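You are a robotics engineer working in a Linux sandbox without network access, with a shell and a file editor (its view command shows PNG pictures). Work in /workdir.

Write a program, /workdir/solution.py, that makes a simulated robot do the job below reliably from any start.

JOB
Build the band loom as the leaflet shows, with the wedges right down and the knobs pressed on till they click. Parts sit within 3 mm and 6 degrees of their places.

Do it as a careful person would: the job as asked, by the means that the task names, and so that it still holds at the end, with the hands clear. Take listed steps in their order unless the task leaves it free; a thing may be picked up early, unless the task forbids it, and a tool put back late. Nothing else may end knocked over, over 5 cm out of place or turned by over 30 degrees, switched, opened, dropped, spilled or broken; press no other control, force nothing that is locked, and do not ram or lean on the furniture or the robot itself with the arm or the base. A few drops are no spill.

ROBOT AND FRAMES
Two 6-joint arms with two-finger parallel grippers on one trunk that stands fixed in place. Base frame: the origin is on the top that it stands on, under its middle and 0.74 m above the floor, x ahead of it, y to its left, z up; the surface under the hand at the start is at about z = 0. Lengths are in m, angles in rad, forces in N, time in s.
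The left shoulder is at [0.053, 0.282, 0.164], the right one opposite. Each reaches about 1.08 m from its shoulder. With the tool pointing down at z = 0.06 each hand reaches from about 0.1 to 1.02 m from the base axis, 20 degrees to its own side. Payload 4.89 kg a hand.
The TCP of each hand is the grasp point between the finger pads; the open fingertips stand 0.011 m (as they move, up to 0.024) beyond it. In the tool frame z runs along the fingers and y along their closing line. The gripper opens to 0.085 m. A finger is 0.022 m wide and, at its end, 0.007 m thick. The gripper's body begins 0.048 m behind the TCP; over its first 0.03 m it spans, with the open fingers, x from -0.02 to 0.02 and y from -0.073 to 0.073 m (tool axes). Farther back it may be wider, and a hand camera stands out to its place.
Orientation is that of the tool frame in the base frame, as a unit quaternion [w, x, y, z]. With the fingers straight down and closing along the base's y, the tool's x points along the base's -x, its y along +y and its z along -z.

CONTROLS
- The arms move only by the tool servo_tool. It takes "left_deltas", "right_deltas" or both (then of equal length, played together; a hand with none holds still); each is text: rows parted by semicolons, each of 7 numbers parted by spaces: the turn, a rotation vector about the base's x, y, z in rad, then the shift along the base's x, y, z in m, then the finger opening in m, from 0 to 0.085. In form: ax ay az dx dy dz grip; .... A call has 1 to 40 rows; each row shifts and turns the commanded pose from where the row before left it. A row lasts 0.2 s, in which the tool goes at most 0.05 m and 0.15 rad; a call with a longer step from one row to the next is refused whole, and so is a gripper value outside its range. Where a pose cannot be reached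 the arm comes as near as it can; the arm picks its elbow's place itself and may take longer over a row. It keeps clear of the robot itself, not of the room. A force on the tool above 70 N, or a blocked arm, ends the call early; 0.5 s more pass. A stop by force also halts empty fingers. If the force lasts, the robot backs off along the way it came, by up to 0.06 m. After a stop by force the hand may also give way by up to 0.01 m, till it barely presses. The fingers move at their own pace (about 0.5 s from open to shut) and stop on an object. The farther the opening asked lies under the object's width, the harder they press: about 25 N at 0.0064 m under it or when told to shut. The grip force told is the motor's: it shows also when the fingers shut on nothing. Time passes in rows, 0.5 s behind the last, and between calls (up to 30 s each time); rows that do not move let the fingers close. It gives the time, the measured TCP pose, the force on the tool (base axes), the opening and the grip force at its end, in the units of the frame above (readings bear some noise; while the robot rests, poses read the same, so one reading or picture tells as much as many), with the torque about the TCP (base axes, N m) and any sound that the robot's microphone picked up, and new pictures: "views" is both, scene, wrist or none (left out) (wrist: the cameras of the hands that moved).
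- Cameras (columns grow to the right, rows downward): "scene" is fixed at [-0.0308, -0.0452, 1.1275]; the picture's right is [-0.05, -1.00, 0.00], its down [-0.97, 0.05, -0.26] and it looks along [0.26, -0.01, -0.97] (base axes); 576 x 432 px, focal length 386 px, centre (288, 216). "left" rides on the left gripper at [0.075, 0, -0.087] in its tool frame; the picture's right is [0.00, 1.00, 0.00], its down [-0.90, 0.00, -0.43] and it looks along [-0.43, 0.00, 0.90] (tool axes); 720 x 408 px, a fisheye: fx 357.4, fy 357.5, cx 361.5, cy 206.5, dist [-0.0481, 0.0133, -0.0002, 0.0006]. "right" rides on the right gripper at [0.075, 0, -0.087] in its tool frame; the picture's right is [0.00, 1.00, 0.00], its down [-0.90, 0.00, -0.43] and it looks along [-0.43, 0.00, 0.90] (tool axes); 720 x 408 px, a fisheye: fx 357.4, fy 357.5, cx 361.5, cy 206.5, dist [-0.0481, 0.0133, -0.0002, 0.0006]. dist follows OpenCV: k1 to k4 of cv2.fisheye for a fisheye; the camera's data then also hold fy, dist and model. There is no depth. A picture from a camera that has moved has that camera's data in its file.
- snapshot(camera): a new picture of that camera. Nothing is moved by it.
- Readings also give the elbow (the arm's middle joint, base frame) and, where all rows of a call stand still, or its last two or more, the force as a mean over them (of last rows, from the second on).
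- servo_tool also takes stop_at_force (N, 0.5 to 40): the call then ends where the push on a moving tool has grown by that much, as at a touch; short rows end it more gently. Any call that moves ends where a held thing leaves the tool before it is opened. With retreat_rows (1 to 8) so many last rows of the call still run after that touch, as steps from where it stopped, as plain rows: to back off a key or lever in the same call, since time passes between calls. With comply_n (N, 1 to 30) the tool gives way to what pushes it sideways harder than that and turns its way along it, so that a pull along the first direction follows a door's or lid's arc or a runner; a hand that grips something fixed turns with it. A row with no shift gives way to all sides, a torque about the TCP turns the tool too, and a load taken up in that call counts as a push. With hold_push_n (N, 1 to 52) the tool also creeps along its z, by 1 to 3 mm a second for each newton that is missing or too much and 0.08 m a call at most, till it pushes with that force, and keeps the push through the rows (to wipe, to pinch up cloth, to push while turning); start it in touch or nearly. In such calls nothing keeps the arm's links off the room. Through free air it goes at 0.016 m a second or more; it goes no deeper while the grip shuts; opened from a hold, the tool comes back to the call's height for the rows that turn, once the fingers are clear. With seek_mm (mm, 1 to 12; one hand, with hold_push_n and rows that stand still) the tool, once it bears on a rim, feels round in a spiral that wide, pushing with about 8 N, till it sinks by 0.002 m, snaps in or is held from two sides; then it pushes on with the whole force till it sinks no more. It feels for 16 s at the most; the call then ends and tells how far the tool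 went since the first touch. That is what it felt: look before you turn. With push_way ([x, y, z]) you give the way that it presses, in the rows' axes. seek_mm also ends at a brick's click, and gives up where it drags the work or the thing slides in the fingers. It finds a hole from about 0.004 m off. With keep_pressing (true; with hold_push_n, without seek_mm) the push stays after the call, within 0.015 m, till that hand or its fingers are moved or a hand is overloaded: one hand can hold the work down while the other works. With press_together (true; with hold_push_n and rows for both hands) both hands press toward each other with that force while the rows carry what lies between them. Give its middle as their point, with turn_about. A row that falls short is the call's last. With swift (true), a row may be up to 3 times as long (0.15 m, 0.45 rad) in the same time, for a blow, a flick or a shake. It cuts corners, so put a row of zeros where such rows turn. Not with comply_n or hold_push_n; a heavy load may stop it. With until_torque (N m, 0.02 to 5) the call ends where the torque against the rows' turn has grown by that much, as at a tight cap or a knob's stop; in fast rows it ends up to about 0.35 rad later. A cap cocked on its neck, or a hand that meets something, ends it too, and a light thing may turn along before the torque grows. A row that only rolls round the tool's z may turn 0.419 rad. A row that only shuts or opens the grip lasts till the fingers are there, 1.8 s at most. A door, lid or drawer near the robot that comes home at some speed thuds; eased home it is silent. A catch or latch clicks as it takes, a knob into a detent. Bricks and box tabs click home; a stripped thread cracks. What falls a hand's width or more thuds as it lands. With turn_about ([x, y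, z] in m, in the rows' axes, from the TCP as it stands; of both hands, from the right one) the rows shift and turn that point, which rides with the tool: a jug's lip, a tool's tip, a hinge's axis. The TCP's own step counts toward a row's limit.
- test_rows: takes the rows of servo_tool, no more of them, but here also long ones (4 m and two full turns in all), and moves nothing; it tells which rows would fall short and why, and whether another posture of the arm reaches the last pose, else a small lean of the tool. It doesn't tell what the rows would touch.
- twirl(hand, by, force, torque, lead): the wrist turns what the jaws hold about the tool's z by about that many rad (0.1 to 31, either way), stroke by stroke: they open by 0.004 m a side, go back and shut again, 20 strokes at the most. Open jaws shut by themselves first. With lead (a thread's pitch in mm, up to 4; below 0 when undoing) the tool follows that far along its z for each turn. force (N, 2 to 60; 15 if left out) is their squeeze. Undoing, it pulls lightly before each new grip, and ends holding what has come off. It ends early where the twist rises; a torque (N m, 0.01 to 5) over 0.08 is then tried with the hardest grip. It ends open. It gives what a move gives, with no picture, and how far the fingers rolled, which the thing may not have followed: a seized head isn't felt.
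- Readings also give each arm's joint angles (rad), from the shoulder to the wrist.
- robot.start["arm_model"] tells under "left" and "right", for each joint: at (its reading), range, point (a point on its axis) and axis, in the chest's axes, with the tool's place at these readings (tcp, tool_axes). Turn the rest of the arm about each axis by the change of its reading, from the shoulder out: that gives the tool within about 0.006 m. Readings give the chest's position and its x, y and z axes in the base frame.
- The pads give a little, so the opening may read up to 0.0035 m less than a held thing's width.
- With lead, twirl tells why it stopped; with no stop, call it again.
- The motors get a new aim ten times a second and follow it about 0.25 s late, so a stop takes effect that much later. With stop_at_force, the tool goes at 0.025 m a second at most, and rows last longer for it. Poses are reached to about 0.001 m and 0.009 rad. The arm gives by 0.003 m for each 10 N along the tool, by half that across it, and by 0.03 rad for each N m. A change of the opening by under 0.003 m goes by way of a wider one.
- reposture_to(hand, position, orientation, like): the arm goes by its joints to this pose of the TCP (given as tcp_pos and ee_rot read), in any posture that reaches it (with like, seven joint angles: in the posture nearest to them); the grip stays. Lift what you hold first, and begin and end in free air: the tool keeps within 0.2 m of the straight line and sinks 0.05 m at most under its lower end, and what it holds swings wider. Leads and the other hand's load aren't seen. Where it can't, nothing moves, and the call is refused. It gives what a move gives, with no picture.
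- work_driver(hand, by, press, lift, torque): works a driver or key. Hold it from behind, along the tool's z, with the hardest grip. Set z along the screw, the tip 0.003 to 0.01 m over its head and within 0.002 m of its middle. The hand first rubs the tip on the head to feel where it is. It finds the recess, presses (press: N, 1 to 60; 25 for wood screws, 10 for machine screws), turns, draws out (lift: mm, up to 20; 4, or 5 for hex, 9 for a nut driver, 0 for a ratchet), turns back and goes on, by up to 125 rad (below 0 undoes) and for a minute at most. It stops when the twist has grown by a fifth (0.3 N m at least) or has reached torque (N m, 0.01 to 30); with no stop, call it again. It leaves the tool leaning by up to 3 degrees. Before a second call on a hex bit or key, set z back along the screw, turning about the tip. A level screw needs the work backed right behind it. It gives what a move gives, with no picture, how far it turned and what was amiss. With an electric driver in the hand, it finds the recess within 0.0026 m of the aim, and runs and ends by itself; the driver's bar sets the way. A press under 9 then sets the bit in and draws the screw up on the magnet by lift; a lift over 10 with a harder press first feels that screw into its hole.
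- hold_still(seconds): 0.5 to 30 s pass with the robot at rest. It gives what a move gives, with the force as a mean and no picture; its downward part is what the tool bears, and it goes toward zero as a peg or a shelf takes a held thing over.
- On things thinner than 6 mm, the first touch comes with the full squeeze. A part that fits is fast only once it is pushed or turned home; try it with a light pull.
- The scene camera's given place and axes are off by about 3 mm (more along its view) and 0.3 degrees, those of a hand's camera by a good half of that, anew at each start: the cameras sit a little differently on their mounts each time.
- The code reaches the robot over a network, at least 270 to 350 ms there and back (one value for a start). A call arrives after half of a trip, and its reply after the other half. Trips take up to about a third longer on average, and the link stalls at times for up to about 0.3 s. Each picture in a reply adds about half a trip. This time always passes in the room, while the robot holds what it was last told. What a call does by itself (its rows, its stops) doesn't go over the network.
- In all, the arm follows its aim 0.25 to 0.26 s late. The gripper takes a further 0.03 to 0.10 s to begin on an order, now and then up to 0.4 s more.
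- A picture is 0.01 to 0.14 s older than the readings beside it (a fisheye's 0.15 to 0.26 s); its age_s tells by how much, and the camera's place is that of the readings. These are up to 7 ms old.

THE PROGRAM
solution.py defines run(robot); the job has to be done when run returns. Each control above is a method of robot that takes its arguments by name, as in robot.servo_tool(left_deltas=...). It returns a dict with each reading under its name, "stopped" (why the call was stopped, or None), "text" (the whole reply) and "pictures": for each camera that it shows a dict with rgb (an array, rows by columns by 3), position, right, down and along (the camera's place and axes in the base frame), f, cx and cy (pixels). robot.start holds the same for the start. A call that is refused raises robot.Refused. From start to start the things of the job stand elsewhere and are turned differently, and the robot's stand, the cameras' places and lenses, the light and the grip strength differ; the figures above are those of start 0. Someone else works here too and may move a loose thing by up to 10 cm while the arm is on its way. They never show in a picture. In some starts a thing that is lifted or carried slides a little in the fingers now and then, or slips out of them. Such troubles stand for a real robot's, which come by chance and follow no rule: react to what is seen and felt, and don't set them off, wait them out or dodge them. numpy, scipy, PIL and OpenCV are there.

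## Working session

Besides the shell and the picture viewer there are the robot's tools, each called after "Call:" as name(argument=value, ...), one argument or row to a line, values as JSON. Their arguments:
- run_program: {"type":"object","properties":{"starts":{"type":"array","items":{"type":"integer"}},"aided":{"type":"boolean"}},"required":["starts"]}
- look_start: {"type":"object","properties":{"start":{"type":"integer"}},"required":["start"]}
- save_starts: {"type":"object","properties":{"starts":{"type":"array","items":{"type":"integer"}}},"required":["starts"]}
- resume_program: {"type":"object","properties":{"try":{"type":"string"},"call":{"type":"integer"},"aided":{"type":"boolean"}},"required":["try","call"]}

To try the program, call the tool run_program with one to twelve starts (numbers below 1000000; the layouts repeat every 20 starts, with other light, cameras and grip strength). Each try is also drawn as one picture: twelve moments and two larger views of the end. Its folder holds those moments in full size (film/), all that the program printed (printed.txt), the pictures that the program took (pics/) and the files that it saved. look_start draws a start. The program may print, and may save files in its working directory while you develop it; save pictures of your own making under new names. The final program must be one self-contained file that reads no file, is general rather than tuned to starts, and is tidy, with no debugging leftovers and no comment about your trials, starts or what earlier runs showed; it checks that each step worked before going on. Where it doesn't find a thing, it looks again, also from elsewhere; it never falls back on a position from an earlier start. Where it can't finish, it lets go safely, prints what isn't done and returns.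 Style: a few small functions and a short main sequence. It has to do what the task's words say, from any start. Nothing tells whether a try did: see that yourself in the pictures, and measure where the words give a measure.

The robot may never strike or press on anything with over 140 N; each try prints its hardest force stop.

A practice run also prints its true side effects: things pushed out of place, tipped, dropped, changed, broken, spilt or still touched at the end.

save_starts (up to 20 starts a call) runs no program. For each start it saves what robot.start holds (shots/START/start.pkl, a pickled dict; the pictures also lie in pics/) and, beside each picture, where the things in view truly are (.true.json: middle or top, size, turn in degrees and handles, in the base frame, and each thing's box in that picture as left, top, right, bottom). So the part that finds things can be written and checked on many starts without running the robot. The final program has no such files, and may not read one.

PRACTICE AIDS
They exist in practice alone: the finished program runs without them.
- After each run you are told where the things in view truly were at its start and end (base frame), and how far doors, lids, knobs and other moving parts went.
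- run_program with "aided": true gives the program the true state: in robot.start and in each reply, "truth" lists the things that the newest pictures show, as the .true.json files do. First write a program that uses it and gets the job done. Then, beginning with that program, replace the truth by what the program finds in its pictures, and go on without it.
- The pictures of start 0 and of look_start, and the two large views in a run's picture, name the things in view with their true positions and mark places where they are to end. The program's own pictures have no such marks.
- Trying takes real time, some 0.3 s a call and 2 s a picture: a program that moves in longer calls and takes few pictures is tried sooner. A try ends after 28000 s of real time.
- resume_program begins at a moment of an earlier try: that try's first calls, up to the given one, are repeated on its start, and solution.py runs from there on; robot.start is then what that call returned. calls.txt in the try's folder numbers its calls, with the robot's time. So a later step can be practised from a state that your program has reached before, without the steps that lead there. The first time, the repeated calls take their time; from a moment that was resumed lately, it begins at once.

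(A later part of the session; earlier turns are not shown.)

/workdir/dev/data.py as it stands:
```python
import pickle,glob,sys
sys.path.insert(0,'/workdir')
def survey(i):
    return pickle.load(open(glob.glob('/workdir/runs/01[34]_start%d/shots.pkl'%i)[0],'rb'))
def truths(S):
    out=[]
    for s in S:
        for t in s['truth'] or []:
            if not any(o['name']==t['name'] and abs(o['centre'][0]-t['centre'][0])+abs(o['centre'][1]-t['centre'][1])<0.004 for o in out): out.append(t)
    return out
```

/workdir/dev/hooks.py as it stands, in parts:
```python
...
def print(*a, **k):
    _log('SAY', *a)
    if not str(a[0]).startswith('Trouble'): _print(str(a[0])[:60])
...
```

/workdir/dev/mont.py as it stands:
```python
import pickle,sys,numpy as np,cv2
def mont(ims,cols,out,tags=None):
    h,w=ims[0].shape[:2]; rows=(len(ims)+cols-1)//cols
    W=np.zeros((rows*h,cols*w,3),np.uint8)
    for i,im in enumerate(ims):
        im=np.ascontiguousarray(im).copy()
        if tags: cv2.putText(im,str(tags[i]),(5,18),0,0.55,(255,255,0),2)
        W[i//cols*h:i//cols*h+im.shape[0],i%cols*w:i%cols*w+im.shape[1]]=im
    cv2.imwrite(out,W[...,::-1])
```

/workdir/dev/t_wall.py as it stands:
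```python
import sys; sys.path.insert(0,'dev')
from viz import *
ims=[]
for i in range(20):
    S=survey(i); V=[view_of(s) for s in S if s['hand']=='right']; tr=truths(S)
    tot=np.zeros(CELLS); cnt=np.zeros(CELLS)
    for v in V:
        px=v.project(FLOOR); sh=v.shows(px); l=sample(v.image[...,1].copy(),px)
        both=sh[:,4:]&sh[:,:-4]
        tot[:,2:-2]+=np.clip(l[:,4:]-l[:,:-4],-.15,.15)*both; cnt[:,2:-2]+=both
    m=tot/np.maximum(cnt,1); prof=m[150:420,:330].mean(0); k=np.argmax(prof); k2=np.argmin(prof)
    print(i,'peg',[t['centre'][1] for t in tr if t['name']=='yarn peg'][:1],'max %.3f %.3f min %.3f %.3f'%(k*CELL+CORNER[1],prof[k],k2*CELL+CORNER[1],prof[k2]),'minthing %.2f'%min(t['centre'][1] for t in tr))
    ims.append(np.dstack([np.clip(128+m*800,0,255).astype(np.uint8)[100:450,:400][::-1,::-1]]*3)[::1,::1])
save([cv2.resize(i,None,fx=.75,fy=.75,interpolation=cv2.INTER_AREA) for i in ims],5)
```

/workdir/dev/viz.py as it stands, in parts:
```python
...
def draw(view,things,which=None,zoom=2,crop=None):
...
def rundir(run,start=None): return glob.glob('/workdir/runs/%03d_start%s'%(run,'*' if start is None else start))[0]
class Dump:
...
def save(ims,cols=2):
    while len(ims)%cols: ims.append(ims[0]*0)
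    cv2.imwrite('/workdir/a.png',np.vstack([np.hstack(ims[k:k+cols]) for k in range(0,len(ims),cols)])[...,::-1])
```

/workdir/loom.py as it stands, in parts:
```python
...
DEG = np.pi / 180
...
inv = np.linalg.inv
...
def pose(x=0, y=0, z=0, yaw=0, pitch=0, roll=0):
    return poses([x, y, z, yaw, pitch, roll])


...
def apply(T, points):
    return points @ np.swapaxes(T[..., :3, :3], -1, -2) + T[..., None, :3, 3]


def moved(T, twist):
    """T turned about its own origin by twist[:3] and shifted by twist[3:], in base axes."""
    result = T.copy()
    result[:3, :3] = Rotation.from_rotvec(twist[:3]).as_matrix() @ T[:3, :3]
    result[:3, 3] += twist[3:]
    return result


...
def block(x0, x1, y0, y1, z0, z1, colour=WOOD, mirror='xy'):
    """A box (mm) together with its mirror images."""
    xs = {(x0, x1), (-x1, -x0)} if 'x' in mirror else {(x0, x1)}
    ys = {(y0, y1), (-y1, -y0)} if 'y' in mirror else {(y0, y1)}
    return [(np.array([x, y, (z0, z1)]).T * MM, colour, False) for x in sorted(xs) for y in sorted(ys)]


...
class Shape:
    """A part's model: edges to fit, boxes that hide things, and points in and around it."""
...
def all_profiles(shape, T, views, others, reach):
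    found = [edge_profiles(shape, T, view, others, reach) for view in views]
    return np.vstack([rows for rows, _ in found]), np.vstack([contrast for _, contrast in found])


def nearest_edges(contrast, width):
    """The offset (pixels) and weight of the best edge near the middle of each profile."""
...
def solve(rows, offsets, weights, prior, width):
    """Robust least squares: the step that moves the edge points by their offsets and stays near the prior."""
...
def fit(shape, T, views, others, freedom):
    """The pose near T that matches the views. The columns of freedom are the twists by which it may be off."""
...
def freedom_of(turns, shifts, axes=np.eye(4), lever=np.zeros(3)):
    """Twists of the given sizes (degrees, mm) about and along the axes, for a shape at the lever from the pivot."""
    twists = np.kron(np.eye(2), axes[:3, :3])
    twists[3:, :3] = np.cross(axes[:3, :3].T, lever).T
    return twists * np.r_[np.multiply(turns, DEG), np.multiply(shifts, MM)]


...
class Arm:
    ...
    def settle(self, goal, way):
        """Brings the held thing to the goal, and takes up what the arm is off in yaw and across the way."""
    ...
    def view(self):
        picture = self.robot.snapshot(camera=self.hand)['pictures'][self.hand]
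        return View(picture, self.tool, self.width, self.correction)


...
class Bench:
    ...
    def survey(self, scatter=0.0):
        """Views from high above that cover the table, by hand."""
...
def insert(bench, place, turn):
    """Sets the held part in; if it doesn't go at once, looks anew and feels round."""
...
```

View /workdir/a.png

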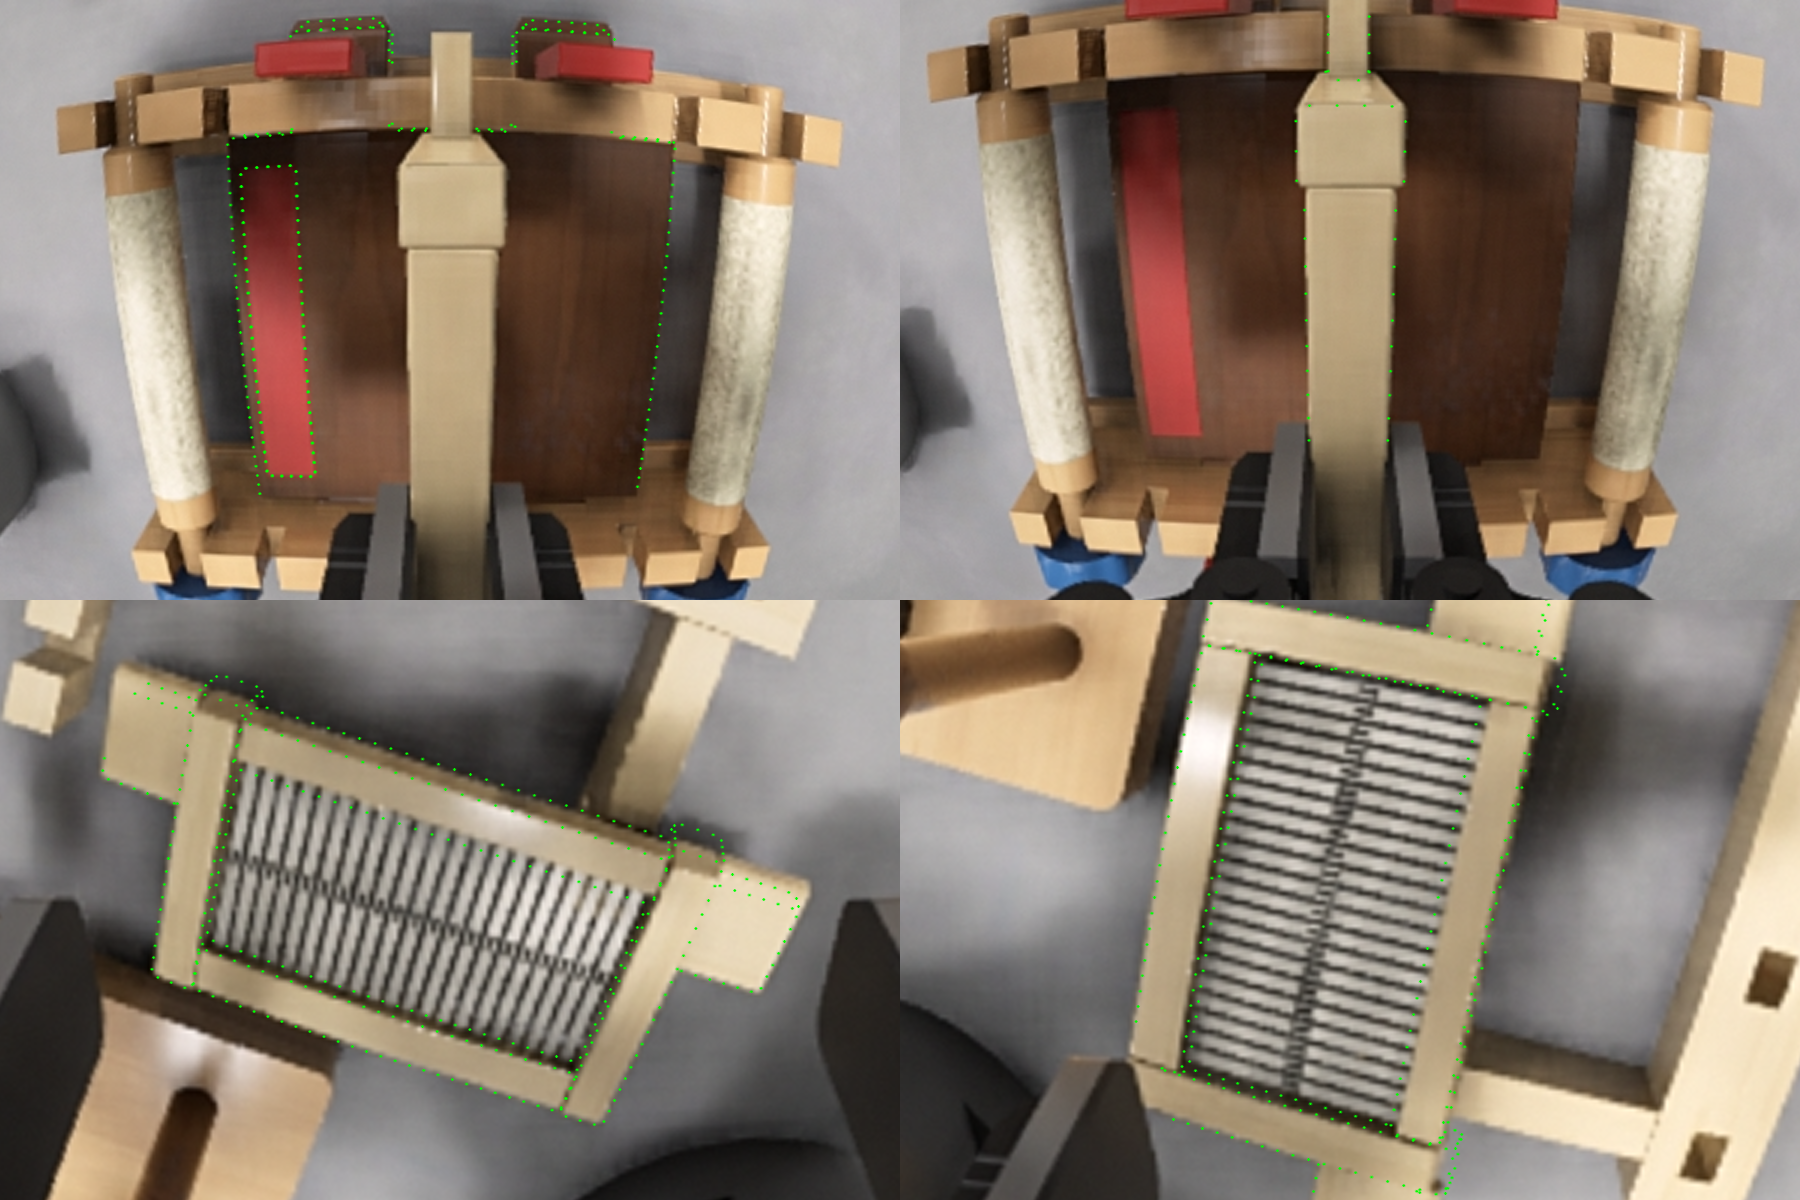

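```bash
cd /workdir && rm -f a.png && cat > /tmp/v.py <<'E'
import sys; sys.path.insert(0,'/workdir/dev')
from viz import *
D=Dump(rundir(21,40))
print([t for t in D.V[127]['truth'] if t['name']=='heddle'],[t for t in D.V[87]['truth'] if t['name']=='heddle'],[t for t in D.V[87]['truth'] if 'shuttle' in t['name']])
sh,T0,V,O,fr=D.fit(200); V=[D.view(k) for k in range(122,137)]
def mk(e1=32,e0=0,b0=0,b1=12,t0=72,top=84,pin=51.5,pout=63.5,eo=86,pt=7,rt=6,et=4):
    return Shape(block(pin,pout,-pt,pt,0,top), block(-pin,pin,-rt,rt,t0,top), block(-pin,pin,-rt,rt,b0,b1), block(pout,eo,-et,et,e0,e1), block(-pin,pin,-1,1,b1,t0,None))
T=T0
P=dict(e1=28,e0=0,b0=0,b1=12,t0=72,top=84,pin=51.5,pout=63.5,eo=86,pt=7,rt=6,et=4)
T=fit(mk(**P),T0@pose(z=0.003),V[:6],O,freedom_of([4]*3,[5]*3)).pose
import loom
def q(P,T):
    s=mk(**P); step=np.zeros(6); fr=freedom_of([1]*3,[1]*3)
    for width in (1.5,1.0):
        rows,c=all_profiles(s,moved(T,fr@step),V,O,5); o,w=nearest_edges(c,width); ch=solve(rows@fr,o,w/4,-step,width); step=step+ch
    m=w*np.exp(-.5*((o-rows@fr@ch)/.7)**2); return m.mean(),moved(T,fr@step)
best,T=q(P,T); print(best)
for d in (2,1,.5):
    for k in P:
        for sg in (1,-1):
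            while True:
                Q=dict(P); Q[k]+=sg*d
                if Q['e0']<0 or Q['b0']<0: break
                v,T2=q(Q,T)
                if v>best+.001: best,T,P=v,T2,Q
                else: break
    print(d,round(best,3),P,flush=True)
save([draw(v,[(mk(**P),T)]+O,[0],3,(900,600)) for v in V[3:5]],2)
E
OMP_NUM_THREADS=1 timeout 550 python3 /tmp/v.py
```

```text
[{'name': 'heddle', 'centre': [0.212, 0.3, 0.022], 'size': [0.172, 0.014, 0.084], 'yaw': 4.0, 'tilt': 100, 'foot_top_z': [-0.003, 0.048]}] [{'name': 'heddle', 'centre': [0.226, 0.263, 0.05], 'size': [0.172, 0.014, 0.084], 'yaw': 6.0, 'tilt': 0, 'foot_top_z': [0.008, 0.092]}] [{'name': 'stick shuttle', 'centre': [0.269, -0.504, 0.014], 'size': [0.17, 0.011, 0.027], 'yaw': 4.0, 'tilt': 0, 'foot_top_z': [0.0, 0.027]}]
0.4811148916291569
2 0.604 {'e1': 30, 'e0': 0, 'b0': 2, 'b1': 12, 't0': 70, 'top': 84, 'pin': 51.5, 'pout': 63.5, 'eo': 86, 'pt': 7, 'rt': 4, 'et': 4}
1 0.622 {'e1': 30, 'e0': 0, 'b0': 2, 'b1': 13, 't0': 70, 'top': 84, 'pin': 51.5, 'pout': 63.5, 'eo': 86, 'pt': 6, 'rt': 4, 'et': 4}
0.5 0.649 {'e1': 30, 'e0': 0, 'b0': 2, 'b1': 12.5, 't0': 70, 'top': 84, 'pin': 52.0, 'pout': 63.5, 'eo': 86, 'pt': 6, 'rt': 4.5, 'et': 4}
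```

View /workdir/a.png

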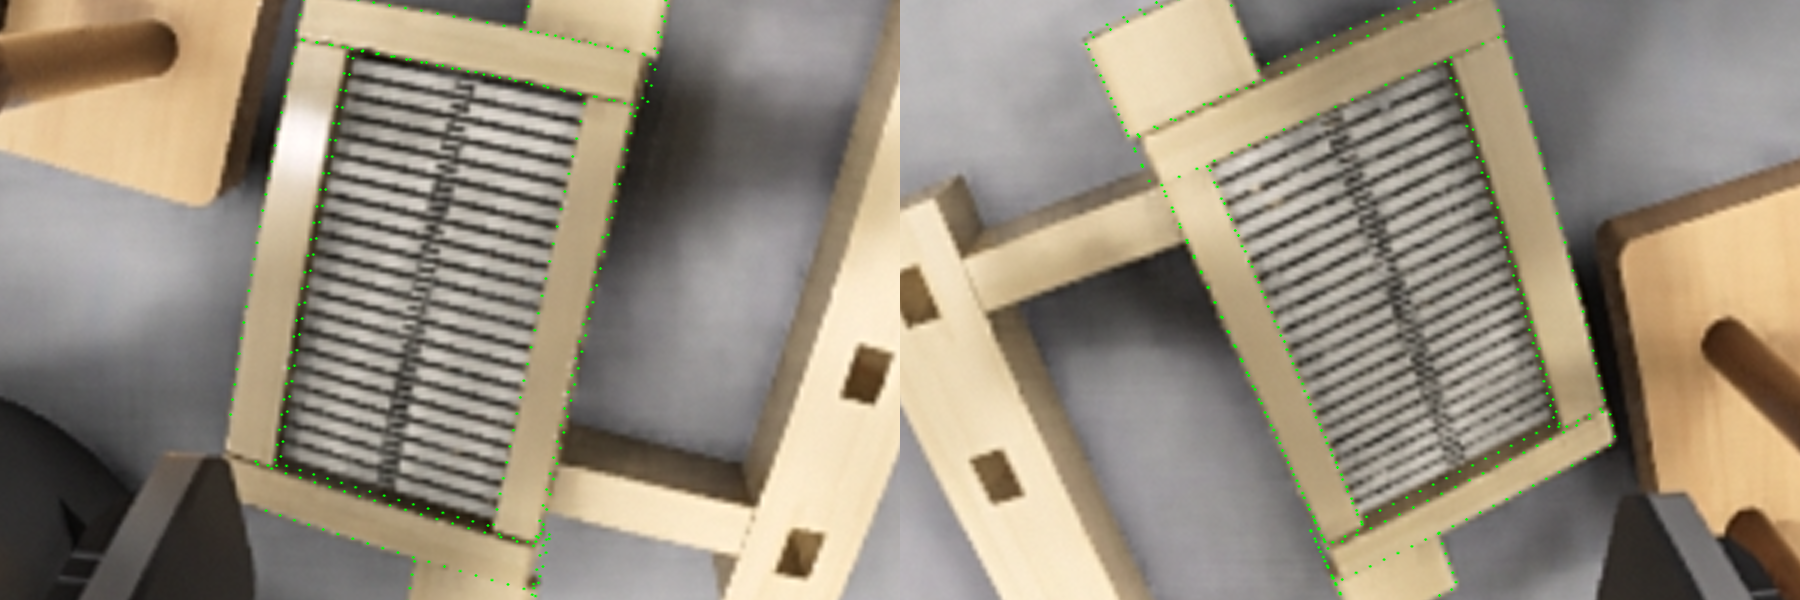

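```bash
cd /workdir && grep -h "slipped\|left the tool" runs/021*/log.txt | head; for s in 46 48 54; do echo == $s; grep -n "SAY\|^\[[0-9]*\] site\|ASIDE\|PICK" runs/021_start$s/log.txt | cut -c1-110 | head -42; done
```

```text
== 46
23:[43] site 12 11 3
24:[43] PICK base left at 304 -51 1 lean 0 cost 0.0 t=185 cpu=81
30:[52] ASIDE knob
31:[52] PICK knob left at 444 -88 8 lean 45 cost 5.9 t=231 cpu=84
38:[61] PICK side right at 323 -228 1 lean 0 cost 1.0 t=263 cpu=87
52:[76] PICK side right at 162 -54 1 lean 0 cost 1.9 t=295 cpu=90
56:[82] SAY Trouble: the right arm fell short.
57:[83] SAY Trouble: the right arm fell short.
76:[115] PICK side right at 165 -55 1 lean 0 cost 2.9 t=438 cpu=112
82:[123] SAY Trouble: the loom is not where it was.
102:[155] PICK side right at 171 -57 2 lean 0 cost 1.6 t=590 cpu=132
116:[176] SAY Trouble: the side does not sit in its place.
121:[182] ASIDE knob
122:[182] PICK knob right at 454 -155 8 lean 0 cost 0.6 t=669 cpu=145
128:[189] SAY Trouble: the knob met something on its way down.
134:[200] ASIDE knob
135:[200] PICK knob right at 454 -153 10 lean 0 cost 0.5 t=730 cpu=152
142:[209] PICK side left at 523 116 1 lean 0 cost 5.0 t=756 cpu=153
156:[226] SAY Trouble: the side does not sit in its place.
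160:[232] PICK side left at 493 76 2 lean 1 cost 1.2 t=814 cpu=161
174:[253] SAY Trouble: the side does not sit in its place.
178:[259] PICK side left at 489 38 2 lean 2 cost 1.4 t=879 cpu=168
192:[280] PICK wedge left at 282 156 6 lean 0 cost 1.7 t=925 cpu=175
204:[298] PICK wedge left at 236 173 7 lean 0 cost 2.1 t=962 cpu=179
238:[363] PICK wedge left at 189 189 7 lean 0 cost 3.4 t=1053 cpu=183
259:[397] PICK wedge left at 141 207 7 lean 0 cost 4.5 t=1109 cpu=185
272:[409] PICK beam right at 343 -290 20 lean 0 cost 4.0 t=1138 cpu=187
286:[424] SAY Trouble: the beam does not sit in its place.
291:[430] PICK beam right at 342 -345 21 lean 19 cost 4.2 t=1194 cpu=196
306:[443] SAY Trouble: the beam does not sit in its place.
311:[449] PICK beam right at 402 -88 52 lean 17 cost 1.6 t=1253 cpu=207
326:[462] SAY Trouble: the beam does not sit in its place.
331:[468] PICK beam right at 402 -83 53 lean 17 cost 1.6 t=1310 cpu=218
346:[487] SAY Trouble: the beam does not sit in its place.
360:[515] PICK beam right at 404 -82 52 lean 18 cost 1.7 t=1459 cpu=251
375:[534] SAY Trouble: the beam does not sit in its place.
376:[535] SAY Not done: beam not in place, beam not in place, knob not in place, knob not in place, heddle not
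== 48
24:[42] site 38 86 89
25:[42] ASIDE knob
26:[42] PICK knob right at 437 -134 8 lean 45 cost 6.2 t=182 cpu=75
33:[51] ASIDE knob
34:[51] PICK knob right at 422 -249 8 lean 45 cost 3.7 t=242 cpu=79
41:[60] PICK base right at 296 -258 1 lean 0 cost 1.3 t=271 cpu=81
47:[69] PICK side right at 295 -419 1 lean 19 cost 3.8 t=294 cpu=82
59:[84] SAY Trouble: the side does not sit in its place.
63:[90] PICK side right at 267 -176 1 lean 0 cost 1.7 t=355 cpu=90
77:[106] SAY Trouble: the side does not sit in its place.
81:[112] PICK side right at 310 -174 1 lean 0 cost 1.0 t=415 cpu=97
95:[127] ASIDE side
96:[127] SAY Trouble: there is no way to move the side.
98:[134] ASIDE side
99:[134] SAY Trouble: there is no way to move the side.
101:[141] ASIDE side
102:[141] SAY Trouble: there is no way to move the side.
104:[148] ASIDE side
105:[148] SAY Trouble: there is no way to move the side.
107:[155] ASIDE side
108:[155] SAY Trouble: there is no way to move the side.
110:[162] ASIDE side
111:[162] SAY Trouble: no good spot was found for the side.
113:[169] ASIDE side
114:[169] SAY Trouble: no good spot was found for the side.
116:[176] ASIDE side
117:[176] SAY Trouble: no good spot was found for the side.
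119:[183] ASIDE side
120:[183] SAY Trouble: no good spot was found for the side.
122:[190] ASIDE side
123:[190] SAY Trouble: no good spot was found for the side.
124:[191] SAY Not done: side not in place, wedge not in place, wedge not in place, wedge not in place, wedge n
== 54
33:[50] site 94 -12 -106
34:[50] ASIDE knob
35:[50] PICK knob right at 443 -410 8 lean 0 cost 0.1 t=234 cpu=99
42:[60] ASIDE knob
43:[60] PICK knob right at 428 -336 8 lean 44 cost 4.8 t=295 cpu=104
50:[69] ASIDE side
51:[69] PICK side right at 418 -583 0 lean 0 cost 0.0 t=323 cpu=107
58:[78] PICK base right at 268 -357 -0 lean 0 cost 4.3 t=346 cpu=109
64:[87] PICK side right at 269 -201 0 lean 0 cost 2.4 t=369 cpu=110
78:[102] PICK side right at 418 -648 4 lean 0 cost 2.3 t=403 cpu=112
92:[121] PICK wedge right at 250 -113 6 lean 0 cost 2.1 t=440 cpu=116
104:[139] PICK wedge right at 150 -117 6 lean 0 cost 2.7 t=477 cpu=120
116:[157] PICK wedge right at 300 -111 6 lean 44 cost 8.2 t=513 cpu=123
129:[171] SAY Trouble: the wedge does not sit in its place.
132:[177] ASIDE wedge
133:[177] SAY Trouble: there is no way to move the wedge.
137:[183] PICK wedge right at 200 -115 6 lean 0 cost 3.1 t=590 cpu=131
150:[196] PICK beam right at 216 -635 20 lean 20 cost 5.1 t=625 cpu=133
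165:[212] ASIDE beam
166:[212] PICK beam right at 212 -580 20 lean 20 cost 5.0 t=660 cpu=137
173:[221] PICK beam right at 392 -617 11 lean 20 cost 5.2 t=687 cpu=138
188:[240] PICK knob right at 452 -125 21 lean 0 cost 4.7 t=729 cpu=141
212:[266] PICK knob right at 411 -161 9 lean 45 cost 6.1 t=785 cpu=143
236:[289] ASIDE heddle
237:[289] SAY Trouble: there is no way to move the heddle.
244:[317] ASIDE heddle
245:[317] SAY Trouble: there is no way to move the heddle.
251:[345] ASIDE heddle
252:[345] SAY Trouble: there is no way to move the heddle.
259:[373] ASIDE heddle
260:[373] SAY Trouble: there is no way to move the heddle.
266:[401] ASIDE heddle
267:[401] SAY Trouble: there is no way to move the heddle.
274:[429] ASIDE heddle
275:[429] SAY Trouble: no good spot was found for the heddle.
281:[457] ASIDE heddle
282:[457] SAY Trouble: no good spot was found for the heddle.
289:[485] ASIDE heddle
290:[485] SAY Trouble: no good spot was found for the heddle.
293:[492] ASIDE heddle
294:[492] SAY Trouble: no good spot was found for the heddle.
297:[499] ASIDE heddle
```

```bash
cd /workdir && sed -n 1,82p runs/021_start46/log.txt | cut -c1-130; echo; sed -n 1,32p runs/021_start54/log.txt | cut -c1-110;  sed -n 116,137p runs/021_start54/log.txt | cut -c1-120; sed -n 236,246p runs/021_start54/log.txt | cut -c1-120
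```

```text
[23]   search base q0.62 n1921 at 305 -50 1 err 2 1 1
[36] calibrate ['-3.1 0.2 -4.7 | -0.4 -0.6 -1.5', '-3.6 2.6 -0.3 | -0.9 -1.4 1.5'] err 2 -0 1
[36]     fit#0 locate base v14,11,9,10 q0.66 n2091 d 0.0 -0.3 -0.3 / -0.1 0.1 -0.0 err 1 -0 1
[36]   search knob q0.62 n387 at 454 -155 8 err 2 -0 0
[36]   search knob q0.61 n435 at 444 -88 8 err 2 -0 0
[36]   search shuttle q0.65 n513 at 473 -454 0 err 2 -1 -0
[36]   search wedge q0.56 n106 at 234 172 6 err 0 -0 -0
[36]   search wedge q0.50 n161 at 189 189 6 err 2 0 0
[36]   search wedge q0.54 n88 at 282 156 6 err 1 0 0
[36]   search wedge q0.39 n163 at 144 209 6 err 4 3 0
[36]   search side q0.63 n1393 at 323 -228 1 err 2 -1 1
[36]   search side q0.64 n1356 at 162 -54 1 err 1 0 1
[36]   search wedge rack q0.71 n383 at 224 217 0 err 1 1 0
[36]   search heddle q0.60 n384 at 235 247 8 err 1 -0 0
[36]   search beam q0.57 n549 at 342 -345 20 err 2 0 0
[36]   search beam q0.55 n534 at 343 -290 20 err 1 0 0
[36]   search beam cradle q0.71 n842 at 343 -344 0 err 1 -2 -0
[43]     fit#1 locate wedge v15,17,16 q0.69 n127 d -0.4 0.9 0.8 / 0.0 0.1 8.7 err 0 1 1
[43]     fit#2 locate wedge v15,16,17 q0.69 n142 d 1.0 0.3 0.7 / 0.5 0.2 4.7 err 1 0 1
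[43]     fit#3 locate wedge v16,15,17 q0.69 n138 d -2.8 -2.1 0.7 / 0.1 -0.0 -18.1 err 1 0 1
[43]     fit#4 locate wedge rack v15,16,17 q0.80 n443 d -0.2 -0.3 0.3 / -0.1 0.1 -0.1 err 1 0 0
[43]     fit#5 locate heddle v15,16,17 q0.46 n719 d 0.1 0.7 0.4 / 0.8 0.0 0.1 err 1 1 0
[43] site 12 11 3
[43] PICK base left at 304 -51 1 lean 0 cost 0.0 t=185 cpu=81
[45]     fit#6 pick base v18 q0.66 n287 d 0.3 -0.2 0.3 / 0.2 0.1 -0.1 err 1 -0 1
[47]     push 40 left 1.0 f 0.2 0.9 0.1
[48]     grip 0 -> 30.1
[50]     grip 46 -> 45.5
[52]     fit#7 make_r base v19 q0.66 n282 d 1.8 0.6 -0.0 / -0.0 0.0 -0.1 err 0 0 1
[52] ASIDE knob
[52] PICK knob left at 444 -88 8 lean 45 cost 5.9 t=231 cpu=84
[54]     fit#8 pick knob v20 q0.56 n115 d -0.3 0.4 -1.0 / -0.0 0.1 0.0 err 1 -1 0
[56]     push 40 left 1.7 f 0.2 0.1 -0.3
[57]     grip 0 -> 39.2
[59]       ! stopped in row 11 (left hand): the force on the tool changed []
[59]     push 30 left 2.6 f -0.3 -0.8 -0.1
[60]     grip 51 -> 51.3
[61] PICK side right at 323 -228 1 lean 0 cost 1.0 t=263 cpu=87
[64]     fit#9 pick side v21 q0.68 n259 d 0.2 -0.4 0.2 / -0.1 0.2 -0.0 err 1 -0 1
[66]     push 40 left 0.6 f -0.3 0.5 0.3
[67]     grip 0 -> 14.2
[68]   insert 72 0 0
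[69]     fit#10 loom_f base v22 q0.59 n453 d -0.5 0.4 0.1 / 0.0 -0.0 0.1 err 1 1 1
[71]       ! stopped in row 5 (right hand): the force on the tool changed []
[71]     push 14 left 6.1 f -0.5 -0.5 0.0
[72]     settle 0.1 0.8 0.0 0.1 -0.2 0.1
[73]     push 45 left 0.7 f 0.0 -0.7 -1.3
[74]     grip 36 -> 36.5
[76]     fit#11 mount base v23 q0.36 n481 d -4.3 -0.7 0.1 / 0.0 -0.0 0.1 err -5 -31 1
[76]     fit#12 sits side v23 q0.65 n181 d -0.8 -1.8 0.4 / 0.1 -0.2 -0.0 err 2 -0 2
[76]   sits side True 2.0 0.2
[76] PICK side right at 162 -54 1 lean 0 cost 1.9 t=295 cpu=90
[78]     fit#13 pick side v24 q0.59 n243 d -0.3 -1.4 0.3 / -0.1 -0.1 -0.0 err 2 -0 1
[80]     push 40 left 1.6 f 0.0 -0.3 0.4
[81]     grip 0 -> 14.3
[82] SAY Trouble: the right arm fell short.
[83] SAY Trouble: the right arm fell short.
[85]     push 30 left 2.0 f 0.1 -0.4 -0.9
[86]     grip 36 -> 36.5
[93]     fit#14 locate base v27,25,26 q0.24 n1047 d -5.1 -4.1 -0.1 / -0.3 -0.1 2.2 err -5 -19 -16
[93]     fit#15 locate side v25,26,27 q0.59 n1308 d 0.4 -1.4 0.7 / 0.2 0.3 -0.1 err 1 -1 1
[93]   search base q0.24 n1127 at 316 -13 0 err -3 -2 -17
[115]     fit#16 locate base v36,31,32,35 q0.21 n1657 d -1.6 -3.6 0.1 / 0.0 -0.1 3.0 err -5 -23 -16
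[115]     fit#17 locate knob v32,31,30,36 q0.64 n447 d -0.0 0.0 -0.2 / -0.0 -0.0 -0.0 err 2 -0 0
[115]     fit#18 locate knob v34,36,35,33 q0.60 n281 d 0.6 0.3 0.1 / 0.0 -0.1 0.5 err 1 1 -0
[115]     fit#19 locate shuttle v29,28,30,31 q0.66 n515 d -0.2 -0.1 0.5 / 0.0 -0.1 0.0 err 2 -1 0
[115]     fit#20 locate wedge v36,34,35,32 q0.66 n103 d 1.3 0.7 0.3 / -0.1 -0.2 4.2 err 2 1 1
[115]     fit#21 locate wedge v36,34,35,33 q0.62 n120 d -0.9 -0.5 0.3 / -0.4 -0.1 -0.3 err 2 0 1
[115]     fit#22 locate wedge v36,34,35,32 q0.62 n72 d 0.2 0.7 0.1 / -0.4 0.1 11.7 err 1 -0 0
[115]     fit#23 locate wedge v36,34,35,33 q0.63 n104 d -0.4 0.4 0.0 / -0.1 -0.1 -3.0 err 1 1 1
[115]     fit#24 locate side v36,31,32,35 q0.66 n580 d 0.6 0.5 -0.0 / 0.1 -0.1 -0.1 err 1 0 1
[115]     fit#25 locate heddle v34,36,35,33 q0.62 n593 d 0.0 -0.6 0.1 / -0.6 -0.1 0.0 err 1 0 1
[115]     fit#26 locate beam v31,30,29,28 q0.57 n562 d 0.0 0.4 -0.0 / -0.0 0.4 0.4 err 2 0 0
[115]     fit#27 locate beam v31,30,29,32 q0.56 n491 d 0.1 0.3 0.0 / -0.0 0.1 0.0 err 1 0 0
[115]   search base q0.33 n1787 at 317 -11 -0 err -2 0 -17
[115] PICK side right at 165 -55 1 lean 0 cost 2.9 t=438 cpu=112
[118]     fit#28 pick side v37 q0.62 n250 d -0.7 -0.7 0.1 / -0.2 0.0 0.0 err 1 -1 1
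[120]     push 40 left -1.5 f 0.6 0.4 0.2
[121]     grip 0 -> 13.8
[122]   insert -72 0 0
[123]     fit#29 loom_f base v38 q0.05 n374 d 1.7 0.3 -0.0 / 0.0 -0.0 0.7 err -171 -90 1
[123] SAY Trouble: the loom is not where it was.

[23]   search base q0.60 n1448 at 267 -355 -0 err -3 2 0
[30] calibrate ['-0.8 0.5 2.4 | 1.1 0.8 -0.6', '0.8 -0.1 -0.6 | 1.5 -0.6 -0.5'] err -2 0 0
[30]     fit#0 locate base v10,11,9,3 q0.64 n2099 d -0.0 0.0 0.0 / -0.0 0.0 -0.0 err -2 0 0
[30]   search knob q0.66 n402 at 443 -410 8 err -1 1 0
[30]   search knob q0.67 n373 at 428 -336 8 err -2 0 0
[30]   search shuttle q0.61 n150 at 257 -787 -0 err -2 -1 -1
[30]   search wedge q0.37 n165 at 198 -109 6 err -3 6 -0
[30]   search wedge q0.62 n248 at 300 -111 6 err -1 1 0
[30]   search wedge q0.38 n196 at 145 -104 18 err -3 1 10
[30]   search wedge q0.23 n247 at 132 -79 4 err -33 75 -41
[30]   search side q0.67 n1225 at 418 -583 0 err -1 1 0
[30]   search side q0.74 n1346 at 268 -200 -0 err -2 1 -0
[30]   search wedge rack q0.45 n601 at 226 -152 0 err 1 -75 0
[30]   search heddle q0.41 n834 at 379 663 -6 err 150 676 -30
[30]   search beam q0.58 n581 at 216 -635 20 err -2 -1 0
[30]   search beam q0.59 n681 at 212 -580 20 err -2 -0 0
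[30]   search beam cradle q0.74 n665 at 216 -634 -0 err -2 -2 -1
[36]     fit#1 locate wedge v12,13,14 q0.33 n171 d 2.9 -0.8 0.0 / 0.0 0.4 11.4 err -1 3 -0
[36]     fit#2 locate wedge v14,12,13 q0.74 n96 d -0.3 0.1 -0.1 / -0.0 -0.0 -1.7 err -1 1 0
[36]     fit#3 locate wedge v13,12,14 q0.17 n195 d 1.4 0.8 0.0 / -0.8 0.3 1.4 err -2 2 10
[36]     fit#4 locate wedge v12,13,14 q0.13 n242 d -10.7 -0.5 0.5 / 0.3 -10.9 0.5 err -23 79 -42
[36]     fit#5 locate side v14,13,12 q0.59 n1088 d 0.4 -0.0 0.3 / -0.1 -0.1 0.2 err -1 0 0
[36]     fit#6 locate wedge rack v14,13,12 q0.50 n477 d -0.3 -0.0 -0.2 / 0.2 0.0 0.0 err 1 -75 -0
[36]   search wedge q0.64 n180 at 250 -113 6 err -1 -0 0
[36]   search wedge q0.53 n181 at 150 -117 6 err -2 -0 0
[36]   search wedge q0.42 n112 at 242 -256 94 err 12 -161 22
[43]     fit#7 locate wedge v17,15,16 q0.65 n180 d -0.3 0.1 0.3 / 0.0 0.1 5.2 err -2 0 0
[43]     fit#8 locate wedge v15,17,16 q0.07 n259 d -4.5 0.6 -0.0 / -0.4 -5.7 -0.1 err -29 76 -40
[43]     fit#9 locate wedge rack v17,16,15 q0.47 n452 d 0.1 0.1 0.0 / -0.0 0.1 -0.0 err 1 -75 -0
[43]   search wedge q0.36 n143 at 195 -120 13 err -3 -1 6
[50]     fit#10 locate heddle v20,19,18 q0.10 n1082 d 2.6 -3.2 -4.1 / -0.2 -1.2 0.9 err 148 681 -30
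[50]   search heddle q0.21 n928 at 368 639 -6 err 144 699 -17
[157] PICK wedge right at 300 -111 6 lean 44 cost 8.2 t=513 cpu=123
[159]     fit#32 pick wedge v38 q0.38 n14 d -0.1 -0.1 -0.0 / 0.0 -0.1 -0.2 err -1 1 -0
[161]     push 40 left 1.7 f 0.2 -0.3 0.5
[162]     grip 0 -> 7.8
[163]   insert -84 34 10
[164]     fit#33 loom_f base v39 q0.58 n39 d -0.0 0.5 0.0 / -0.0 -0.0 0.3 err -2 1 -0
[167]     settle 0.5 -0.1 -0.8 0.1 -0.1 1.3
[168]       ! stopped in row 14 (right hand): the force on the tool change []
[168]     push 27 left 4.8 f 0.3 0.7 1.9
[169]     grip 28 -> 28.1
[171]     fit#34 mount base v40 q0.48 n87 d -3.0 1.1 -0.0 / 0.0 0.0 -0.9 err -2 -2 -0
[171]     fit#35 sits wedge v40 q0.51 n14 d -0.2 -3.2 -0.1 / 0.5 -0.0 0.0 err -2 -0 -0
[171]   sits wedge False 3.2 0.5
[171] SAY Trouble: the wedge does not sit in its place.
[177]     fit#36 locate base v41,42,43 q0.64 n782 d 3.4 -0.5 -0.1 / 0.1 -0.2 0.3 err -1 1 -0
[177]     fit#37 locate wedge v43,41,42 q0.49 n54 d -0.2 0.3 0.3 / 0.3 0.0 1.3 err -2 -1 0
[177] ASIDE wedge
[177] SAY Trouble: there is no way to move the wedge.
[183]     fit#38 locate wedge v44,45,46 q0.10 n255 d -9.0 -0.4 -4.0 / 0.3 -6.6 0.1 err -73 72 -41
[183]     fit#39 locate wedge rack v46,45,44 q0.42 n466 d 0.1 -0.4 -0.0 / 0.1 0.1 -0.5 err 0 -75 -0
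[183]   search wedge q0.68 n163 at 200 -115 6 err -2 0 0
[183] PICK wedge right at 200 -115 6 lean 0 cost 3.1 t=590 cpu=131
[289] ASIDE heddle
[289] SAY Trouble: there is no way to move the heddle.
[296]     fit#75 locate heddle v69,68,67 q0.08 n1093 d 2.3 -1.0 -0.9 / -0.2 -1.7 1.3 err 148 676 -30
[296]   search heddle q0.25 n740 at 377 665 0 err 149 708 -8
[317]     fit#76 locate base v75,76,77,74 q0.61 n1253 d -2.2 -1.3 -0.1 / -0.2 0.2 0.6 err -2 0 0
[317]     fit#77 locate shuttle v75,74,76,77 q0.69 n322 d -0.1 -0.6 0.1 / 0.1 -0.2 0.1 err -2 -1 -1
[317]     fit#78 locate heddle v70,71,72,73 q0.30 n859 d 0.1 3.7 3.9 / -0.3 1.7 -1.5 err 149 669 -31
[317]   search heddle q0.45 n788 at 284 596 72 err 70 663 -11
[317] ASIDE heddle
[317] SAY Trouble: there is no way to move the heddle.
[324]     fit#79 locate heddle v79,80,81 q0.17 n988 d -1.0 0.6 -0.5 / -0.2 -0.3 -0.4 err 69 663 -11
```

View /workdir/runs/021_start54/film.png

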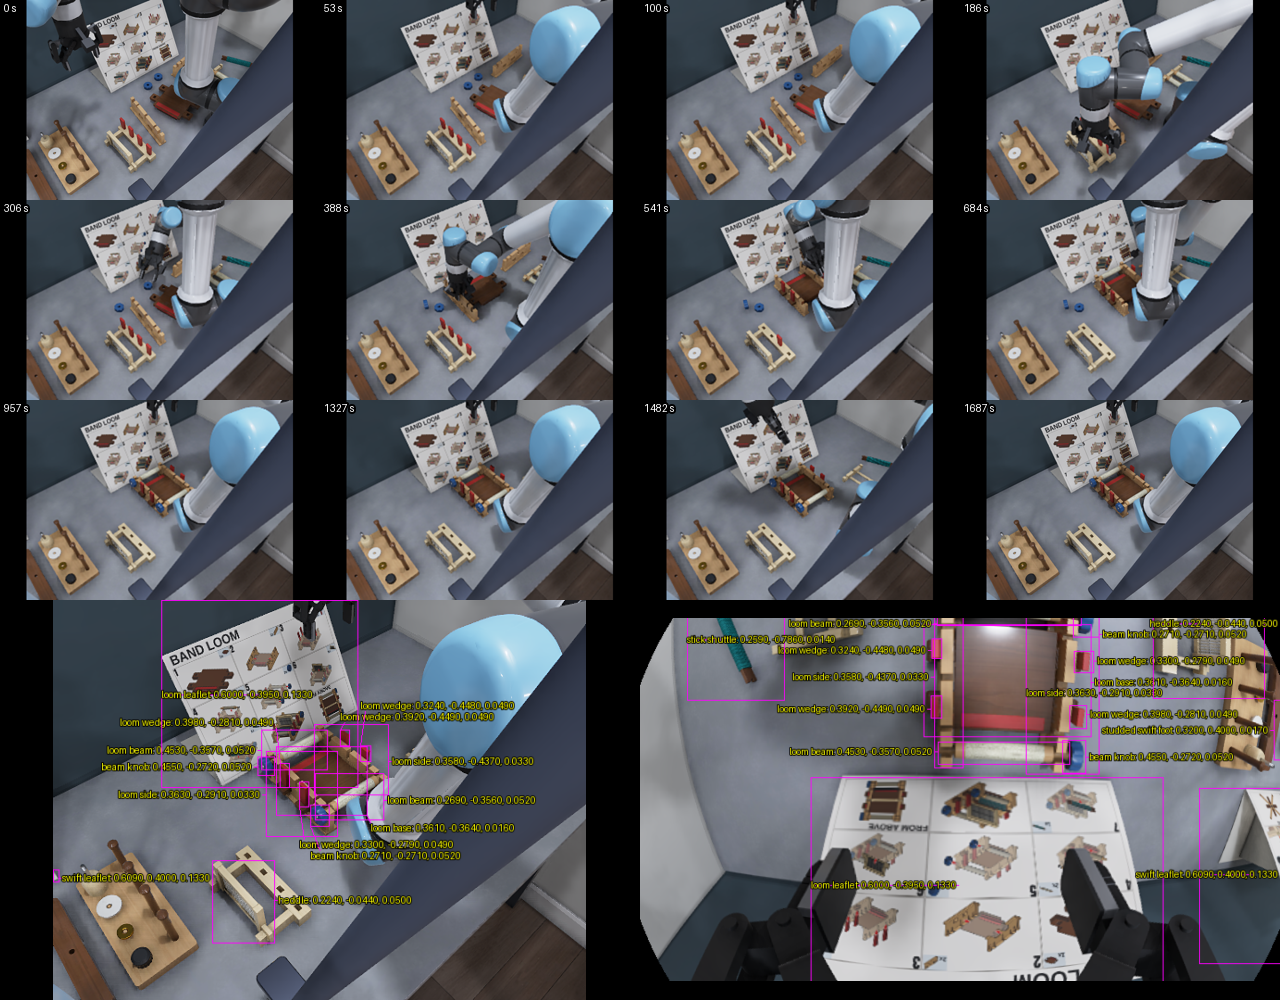

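```bash
cd /workdir && grep -h "  ! " runs/021_start4[1-57]/log.txt | grep -v "force on the tool change\|snap" | cut -c1-150 | sort | uniq -c | sort -rn | head -8; sed -n 1,14p runs/021_start41/calls.txt | cut -c1-260; OMP_NUM_THREADS=1 python3 dev/t_wall.py | cut -c1-100
```

```text
      4 [3]       ! stopped in row 11 (right hand): the arm was blocked (forearm []
      3 [6]       ! stopped in row 11 (right hand): the arm was blocked (forearm []
      3 [31]       ! stopped in row 11 (right hand): the arm was blocked (forearm []
      3 [11]       ! stopped in row 11 (right hand): the arm was blocked (forearm []
      2 [8]       ! stopped in row 2 (right hand): the arm was blocked; the comm []
      2 [33]       ! stopped in row 2 (right hand): the arm was blocked; the comm []
      2 [31]       ! stopped in row 19 (right hand): the arm was blocked (forearm []
      2 [28]       ! stopped in row 2 (right hand): the arm was blocked; the comm []
1 2.8 s servo_tool
2 6.3 s servo_tool
3 9.4 s servo_tool
4 11.9 s servo_tool
5 13.2 s servo_tool
6 15.7 s servo_tool
7 19.0 s servo_tool
8 22.0 s servo_tool
9 24.5 s servo_tool
10 27.9 s servo_tool
11 31.8 s servo_tool
12 34.5 s servo_tool
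13 37.9 s servo_tool
14 41.8 s servo_tool
0 peg [0.38] max -0.664 0.042 min -0.682 -0.130 minthing -0.50
1 peg [0.48] max -0.568 0.024 min -0.586 -0.132 minthing -0.32
2 peg [0.43] max -0.614 0.044 min -0.632 -0.118 minthing -0.45
3 peg [0.48] max -0.570 0.022 min -0.588 -0.129 minthing -0.32
4 peg [0.48] max -0.578 0.025 min -0.594 -0.131 minthing -0.40
5 peg [0.43] max -0.612 0.038 min -0.632 -0.121 minthing -0.36
6 peg [0.38] max -0.666 0.045 min -0.684 -0.131 minthing -0.45
7 peg [0.48] max -0.560 0.022 min -0.582 -0.120 minthing -0.37
8 peg [0.18] max -0.866 0.037 min -0.882 -0.134 minthing -0.66
9 peg [0.38] max -0.668 0.039 min -0.686 -0.133 minthing -0.47
10 peg [0.48] max -0.564 0.025 min -0.588 -0.127 minthing -0.38
11 peg [0.43] max -0.614 0.036 min -0.634 -0.117 minthing -0.37
12 peg [0.48] max -0.564 0.023 min -0.582 -0.119 minthing -0.36
13 peg [0.38] max -0.666 0.039 min -0.684 -0.121 minthing -0.49
14 peg [0.08] max -0.960 0.037 min -0.978 -0.129 minthing -0.79
15 peg [0.48] max -0.564 0.024 min -0.582 -0.131 minthing -0.39
16 peg [0.43] max -0.612 0.038 min -0.630 -0.117 minthing -0.38
17 peg [0.53] max -0.518 0.039 min -0.542 -0.134 minthing -0.38
18 peg [0.53] max -0.512 0.037 min -0.538 -0.127 minthing -0.35
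19 peg [0.38] max -0.660 0.045 min -0.678 -0.125 minthing -0.49
```

```bash
cd /workdir
cat > /tmp/k.py <<'E'
import sys; sys.path.insert(0,'/workdir/dev')
from viz import *
for i in (0,3,8,14,17):
    tr=truths(survey(i)); 
    R=[t for t in tr if t['name']=='wedge holder']
    if not R: continue
    R=R[0]; T=pose(*R['centre'][:2],0,R['yaw']*DEG)
    print(i,R['size'],[(t['name'][-5:],np.round(apply(inv(T),np.array([t['centre']]))[0]*1000).tolist(),t['yaw']-R['yaw']) for t in tr if t['name'] in('loom wedge','heddle')],[t['size'] for t in tr if t['name']=='loom wedge'][0])
E
python3 /tmp/k.py; sed -n 1,60p dev/t_find.py; cat dev/t_lay.py | head -30
```

```text
3 [0.105, 0.19, 0.028] [('wedge', [38.0, -75.0, 45.0], 0.0), ('wedge', [38.0, -25.0, 45.0], 0.0), ('wedge', [38.0, 25.0, 45.0], 0.0), ('wedge', [37.0, 75.0, 45.0], 0.0), ('eddle', [-32.0, -1.0, 50.0], 90.0)] [0.008, 0.022, 0.078]
17 [0.105, 0.19, 0.028] [('wedge', [37.0, -75.0, 45.0], 0.0), ('wedge', [37.0, -25.0, 45.0], 0.0), ('wedge', [37.0, 25.0, 45.0], 0.0), ('wedge', [37.0, 75.0, 45.0], 0.0), ('eddle', [-33.0, -1.0, 50.0], 90.0)] [0.008, 0.022, 0.078]
from viz import *
import time
def rack_hints(K):
    P=np.array([T[:3,3] for s,T in K if s is WEDGE]); d=np.linalg.svd(P-P.mean(0))[2][0]; a=np.arctan2(d[1],d[0])
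    return [pose(*P.mean(0)[:2],0,a+k)@pose(y=0.0375) for k in (0,np.pi)]
of=lambda K,S:[T for s,T in K if s is S]
no=lambda K:[]
ORDER=[(KNOB,[(8*MM,np.pi/2,0)],2,no),(SHUTTLE,[(0,0,0),(9.5*MM,0,0)],1,no),(WEDGE,[(6*MM,0,0)],4,no),(SIDE,[(0,0,0)],2,no),(RACK,[(0,0,0)],1,rack_hints),(HEDDLE,[(8*MM,0,0)],1,lambda K:[of(K,RACK)[0]@pose(0,0.0325,0.008)]),(BEAM,[(20.5*MM,0,0),(11*MM,0,0)],2,no),(CRADLE,[(0,0,0)],1,lambda K:[pose(*T[:2,3],0,heading(T)) for T in of(K,BEAM)])]
for i in map(int,sys.argv[1:]):
    S=survey(i); tt=[t for t in map(truth_pose,truths(S)) if t]; V=[view_of(s) for s in S]
    t=time.time(); f=search(BASE,[(0,0,0)],Volume(V,8*MM),[])
    B,corr=calibrate(f.pose,{h:[v for v,s in zip(V,S) if s['hand']==h] for h in('left','right')})
    V=[view_of(s,corr[s['hand']]) for s in S]
    vol=Volume(V); t1=time.time()-t; known=[(BASE,B)]; out=['B %.1f'%(norm(B[:3,3]-of(tt,BASE)[0][:3,3])*1000)]; vol.erase(BASE,B)
    for s,rests,n,h in ORDER:
        for k in range(n):
            f=search(s,rests,vol,known,h(known)); m=vol.match(s,f.pose[None])[0]; known.append((s,f.pose)); vol.erase(s,f.pose)
            c=of(tt,s); e='-'
            if c:
                T=min(c,key=lambda T:norm(T[:3,3]-f.pose[:3,3])); d=norm(T[:3,3]-f.pose[:3,3])*1000
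                a=(heading(T)-heading(f.pose))/DEG; p=360 if s in(BASE,BEAM,RACK) else 180; a=0 if s is KNOB else abs((a+p/2)%p-p/2)
                e='' if d<5 and a<(20 if s is WEDGE else 4) else '!!%.0f/%.0f'%(d,a)
            out.append('%s%s %d,%d'%(NAME[id(s)][:2],e,m*100,f.quality*100))
    print(i,' '.join(out),'%.0f %.0fs'%(t1,time.time()-t),flush=True)
from viz import *
from layouts import things
def all_truth(i):
    out=truths(survey(i))
    for t in things(i):
        if not any(o['name']==t['name'] and abs(o['centre'][0]-t['centre'][0])+abs(o['centre'][1]-t['centre'][1])<0.004 for o in out): out.append(t)
    return out
S=330
def px(p): return (int((0.65-p[1])*S),int((0.60-p[0])*S))
def canvas():
    im=np.full((int(0.66*S),int(1.55*S),3),255,np.uint8)
    for y in(0.42,-0.42): cv2.circle(im,px((0.06,y)),int(0.075*S),(0,0,0),1)
    cv2.circle(im,px((0,0)),int(0.05*S),(0,0,0),1)
    return im
def rect(im,t,col):
    c=t['centre']; s=t['size']; y=t['yaw']*DEG
    if t['name']=='loom beam': s=[s[0],s[2]]
    P=apply(pose(c[0],c[1],0,y),np.array([[a*s[0]/2,b*s[1]/2,0] for a,b in((1,1),(1,-1),(-1,-1),(-1,1))]))
    cv2.polylines(im,[np.array([px(p) for p in P])],True,col,1)
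if __name__=='__main__':
  ims=[];names=set()
  for i in range(20):
    im=canvas()
    for t in all_truth(i):
        names.add(t['name']); r=truth_pose(t)
        rect(im,t,(0,0,255) if r is None else (200,0,0) if r[0] is BASE else (0,130,0))
        if r and r[0] is BASE:
            cv2.line(im,*[px(p) for p in apply(r[1],np.array([[-0.05,-0.06,0],[0.05,-0.06,0]]))],(255,0,0),3)
            cv2.circle(im,px(apply(r[1],np.array([[0.09,0,0]]))[0]),3,(0,0,255),-1)
    cv2.putText(im,str(i),(2,14),0,0.5,(0,0,0)); cv2.rectangle(im,(0,0),(im.shape[1]-1,im.shape[0]-1),(0,0,0)); ims.append(im)
```

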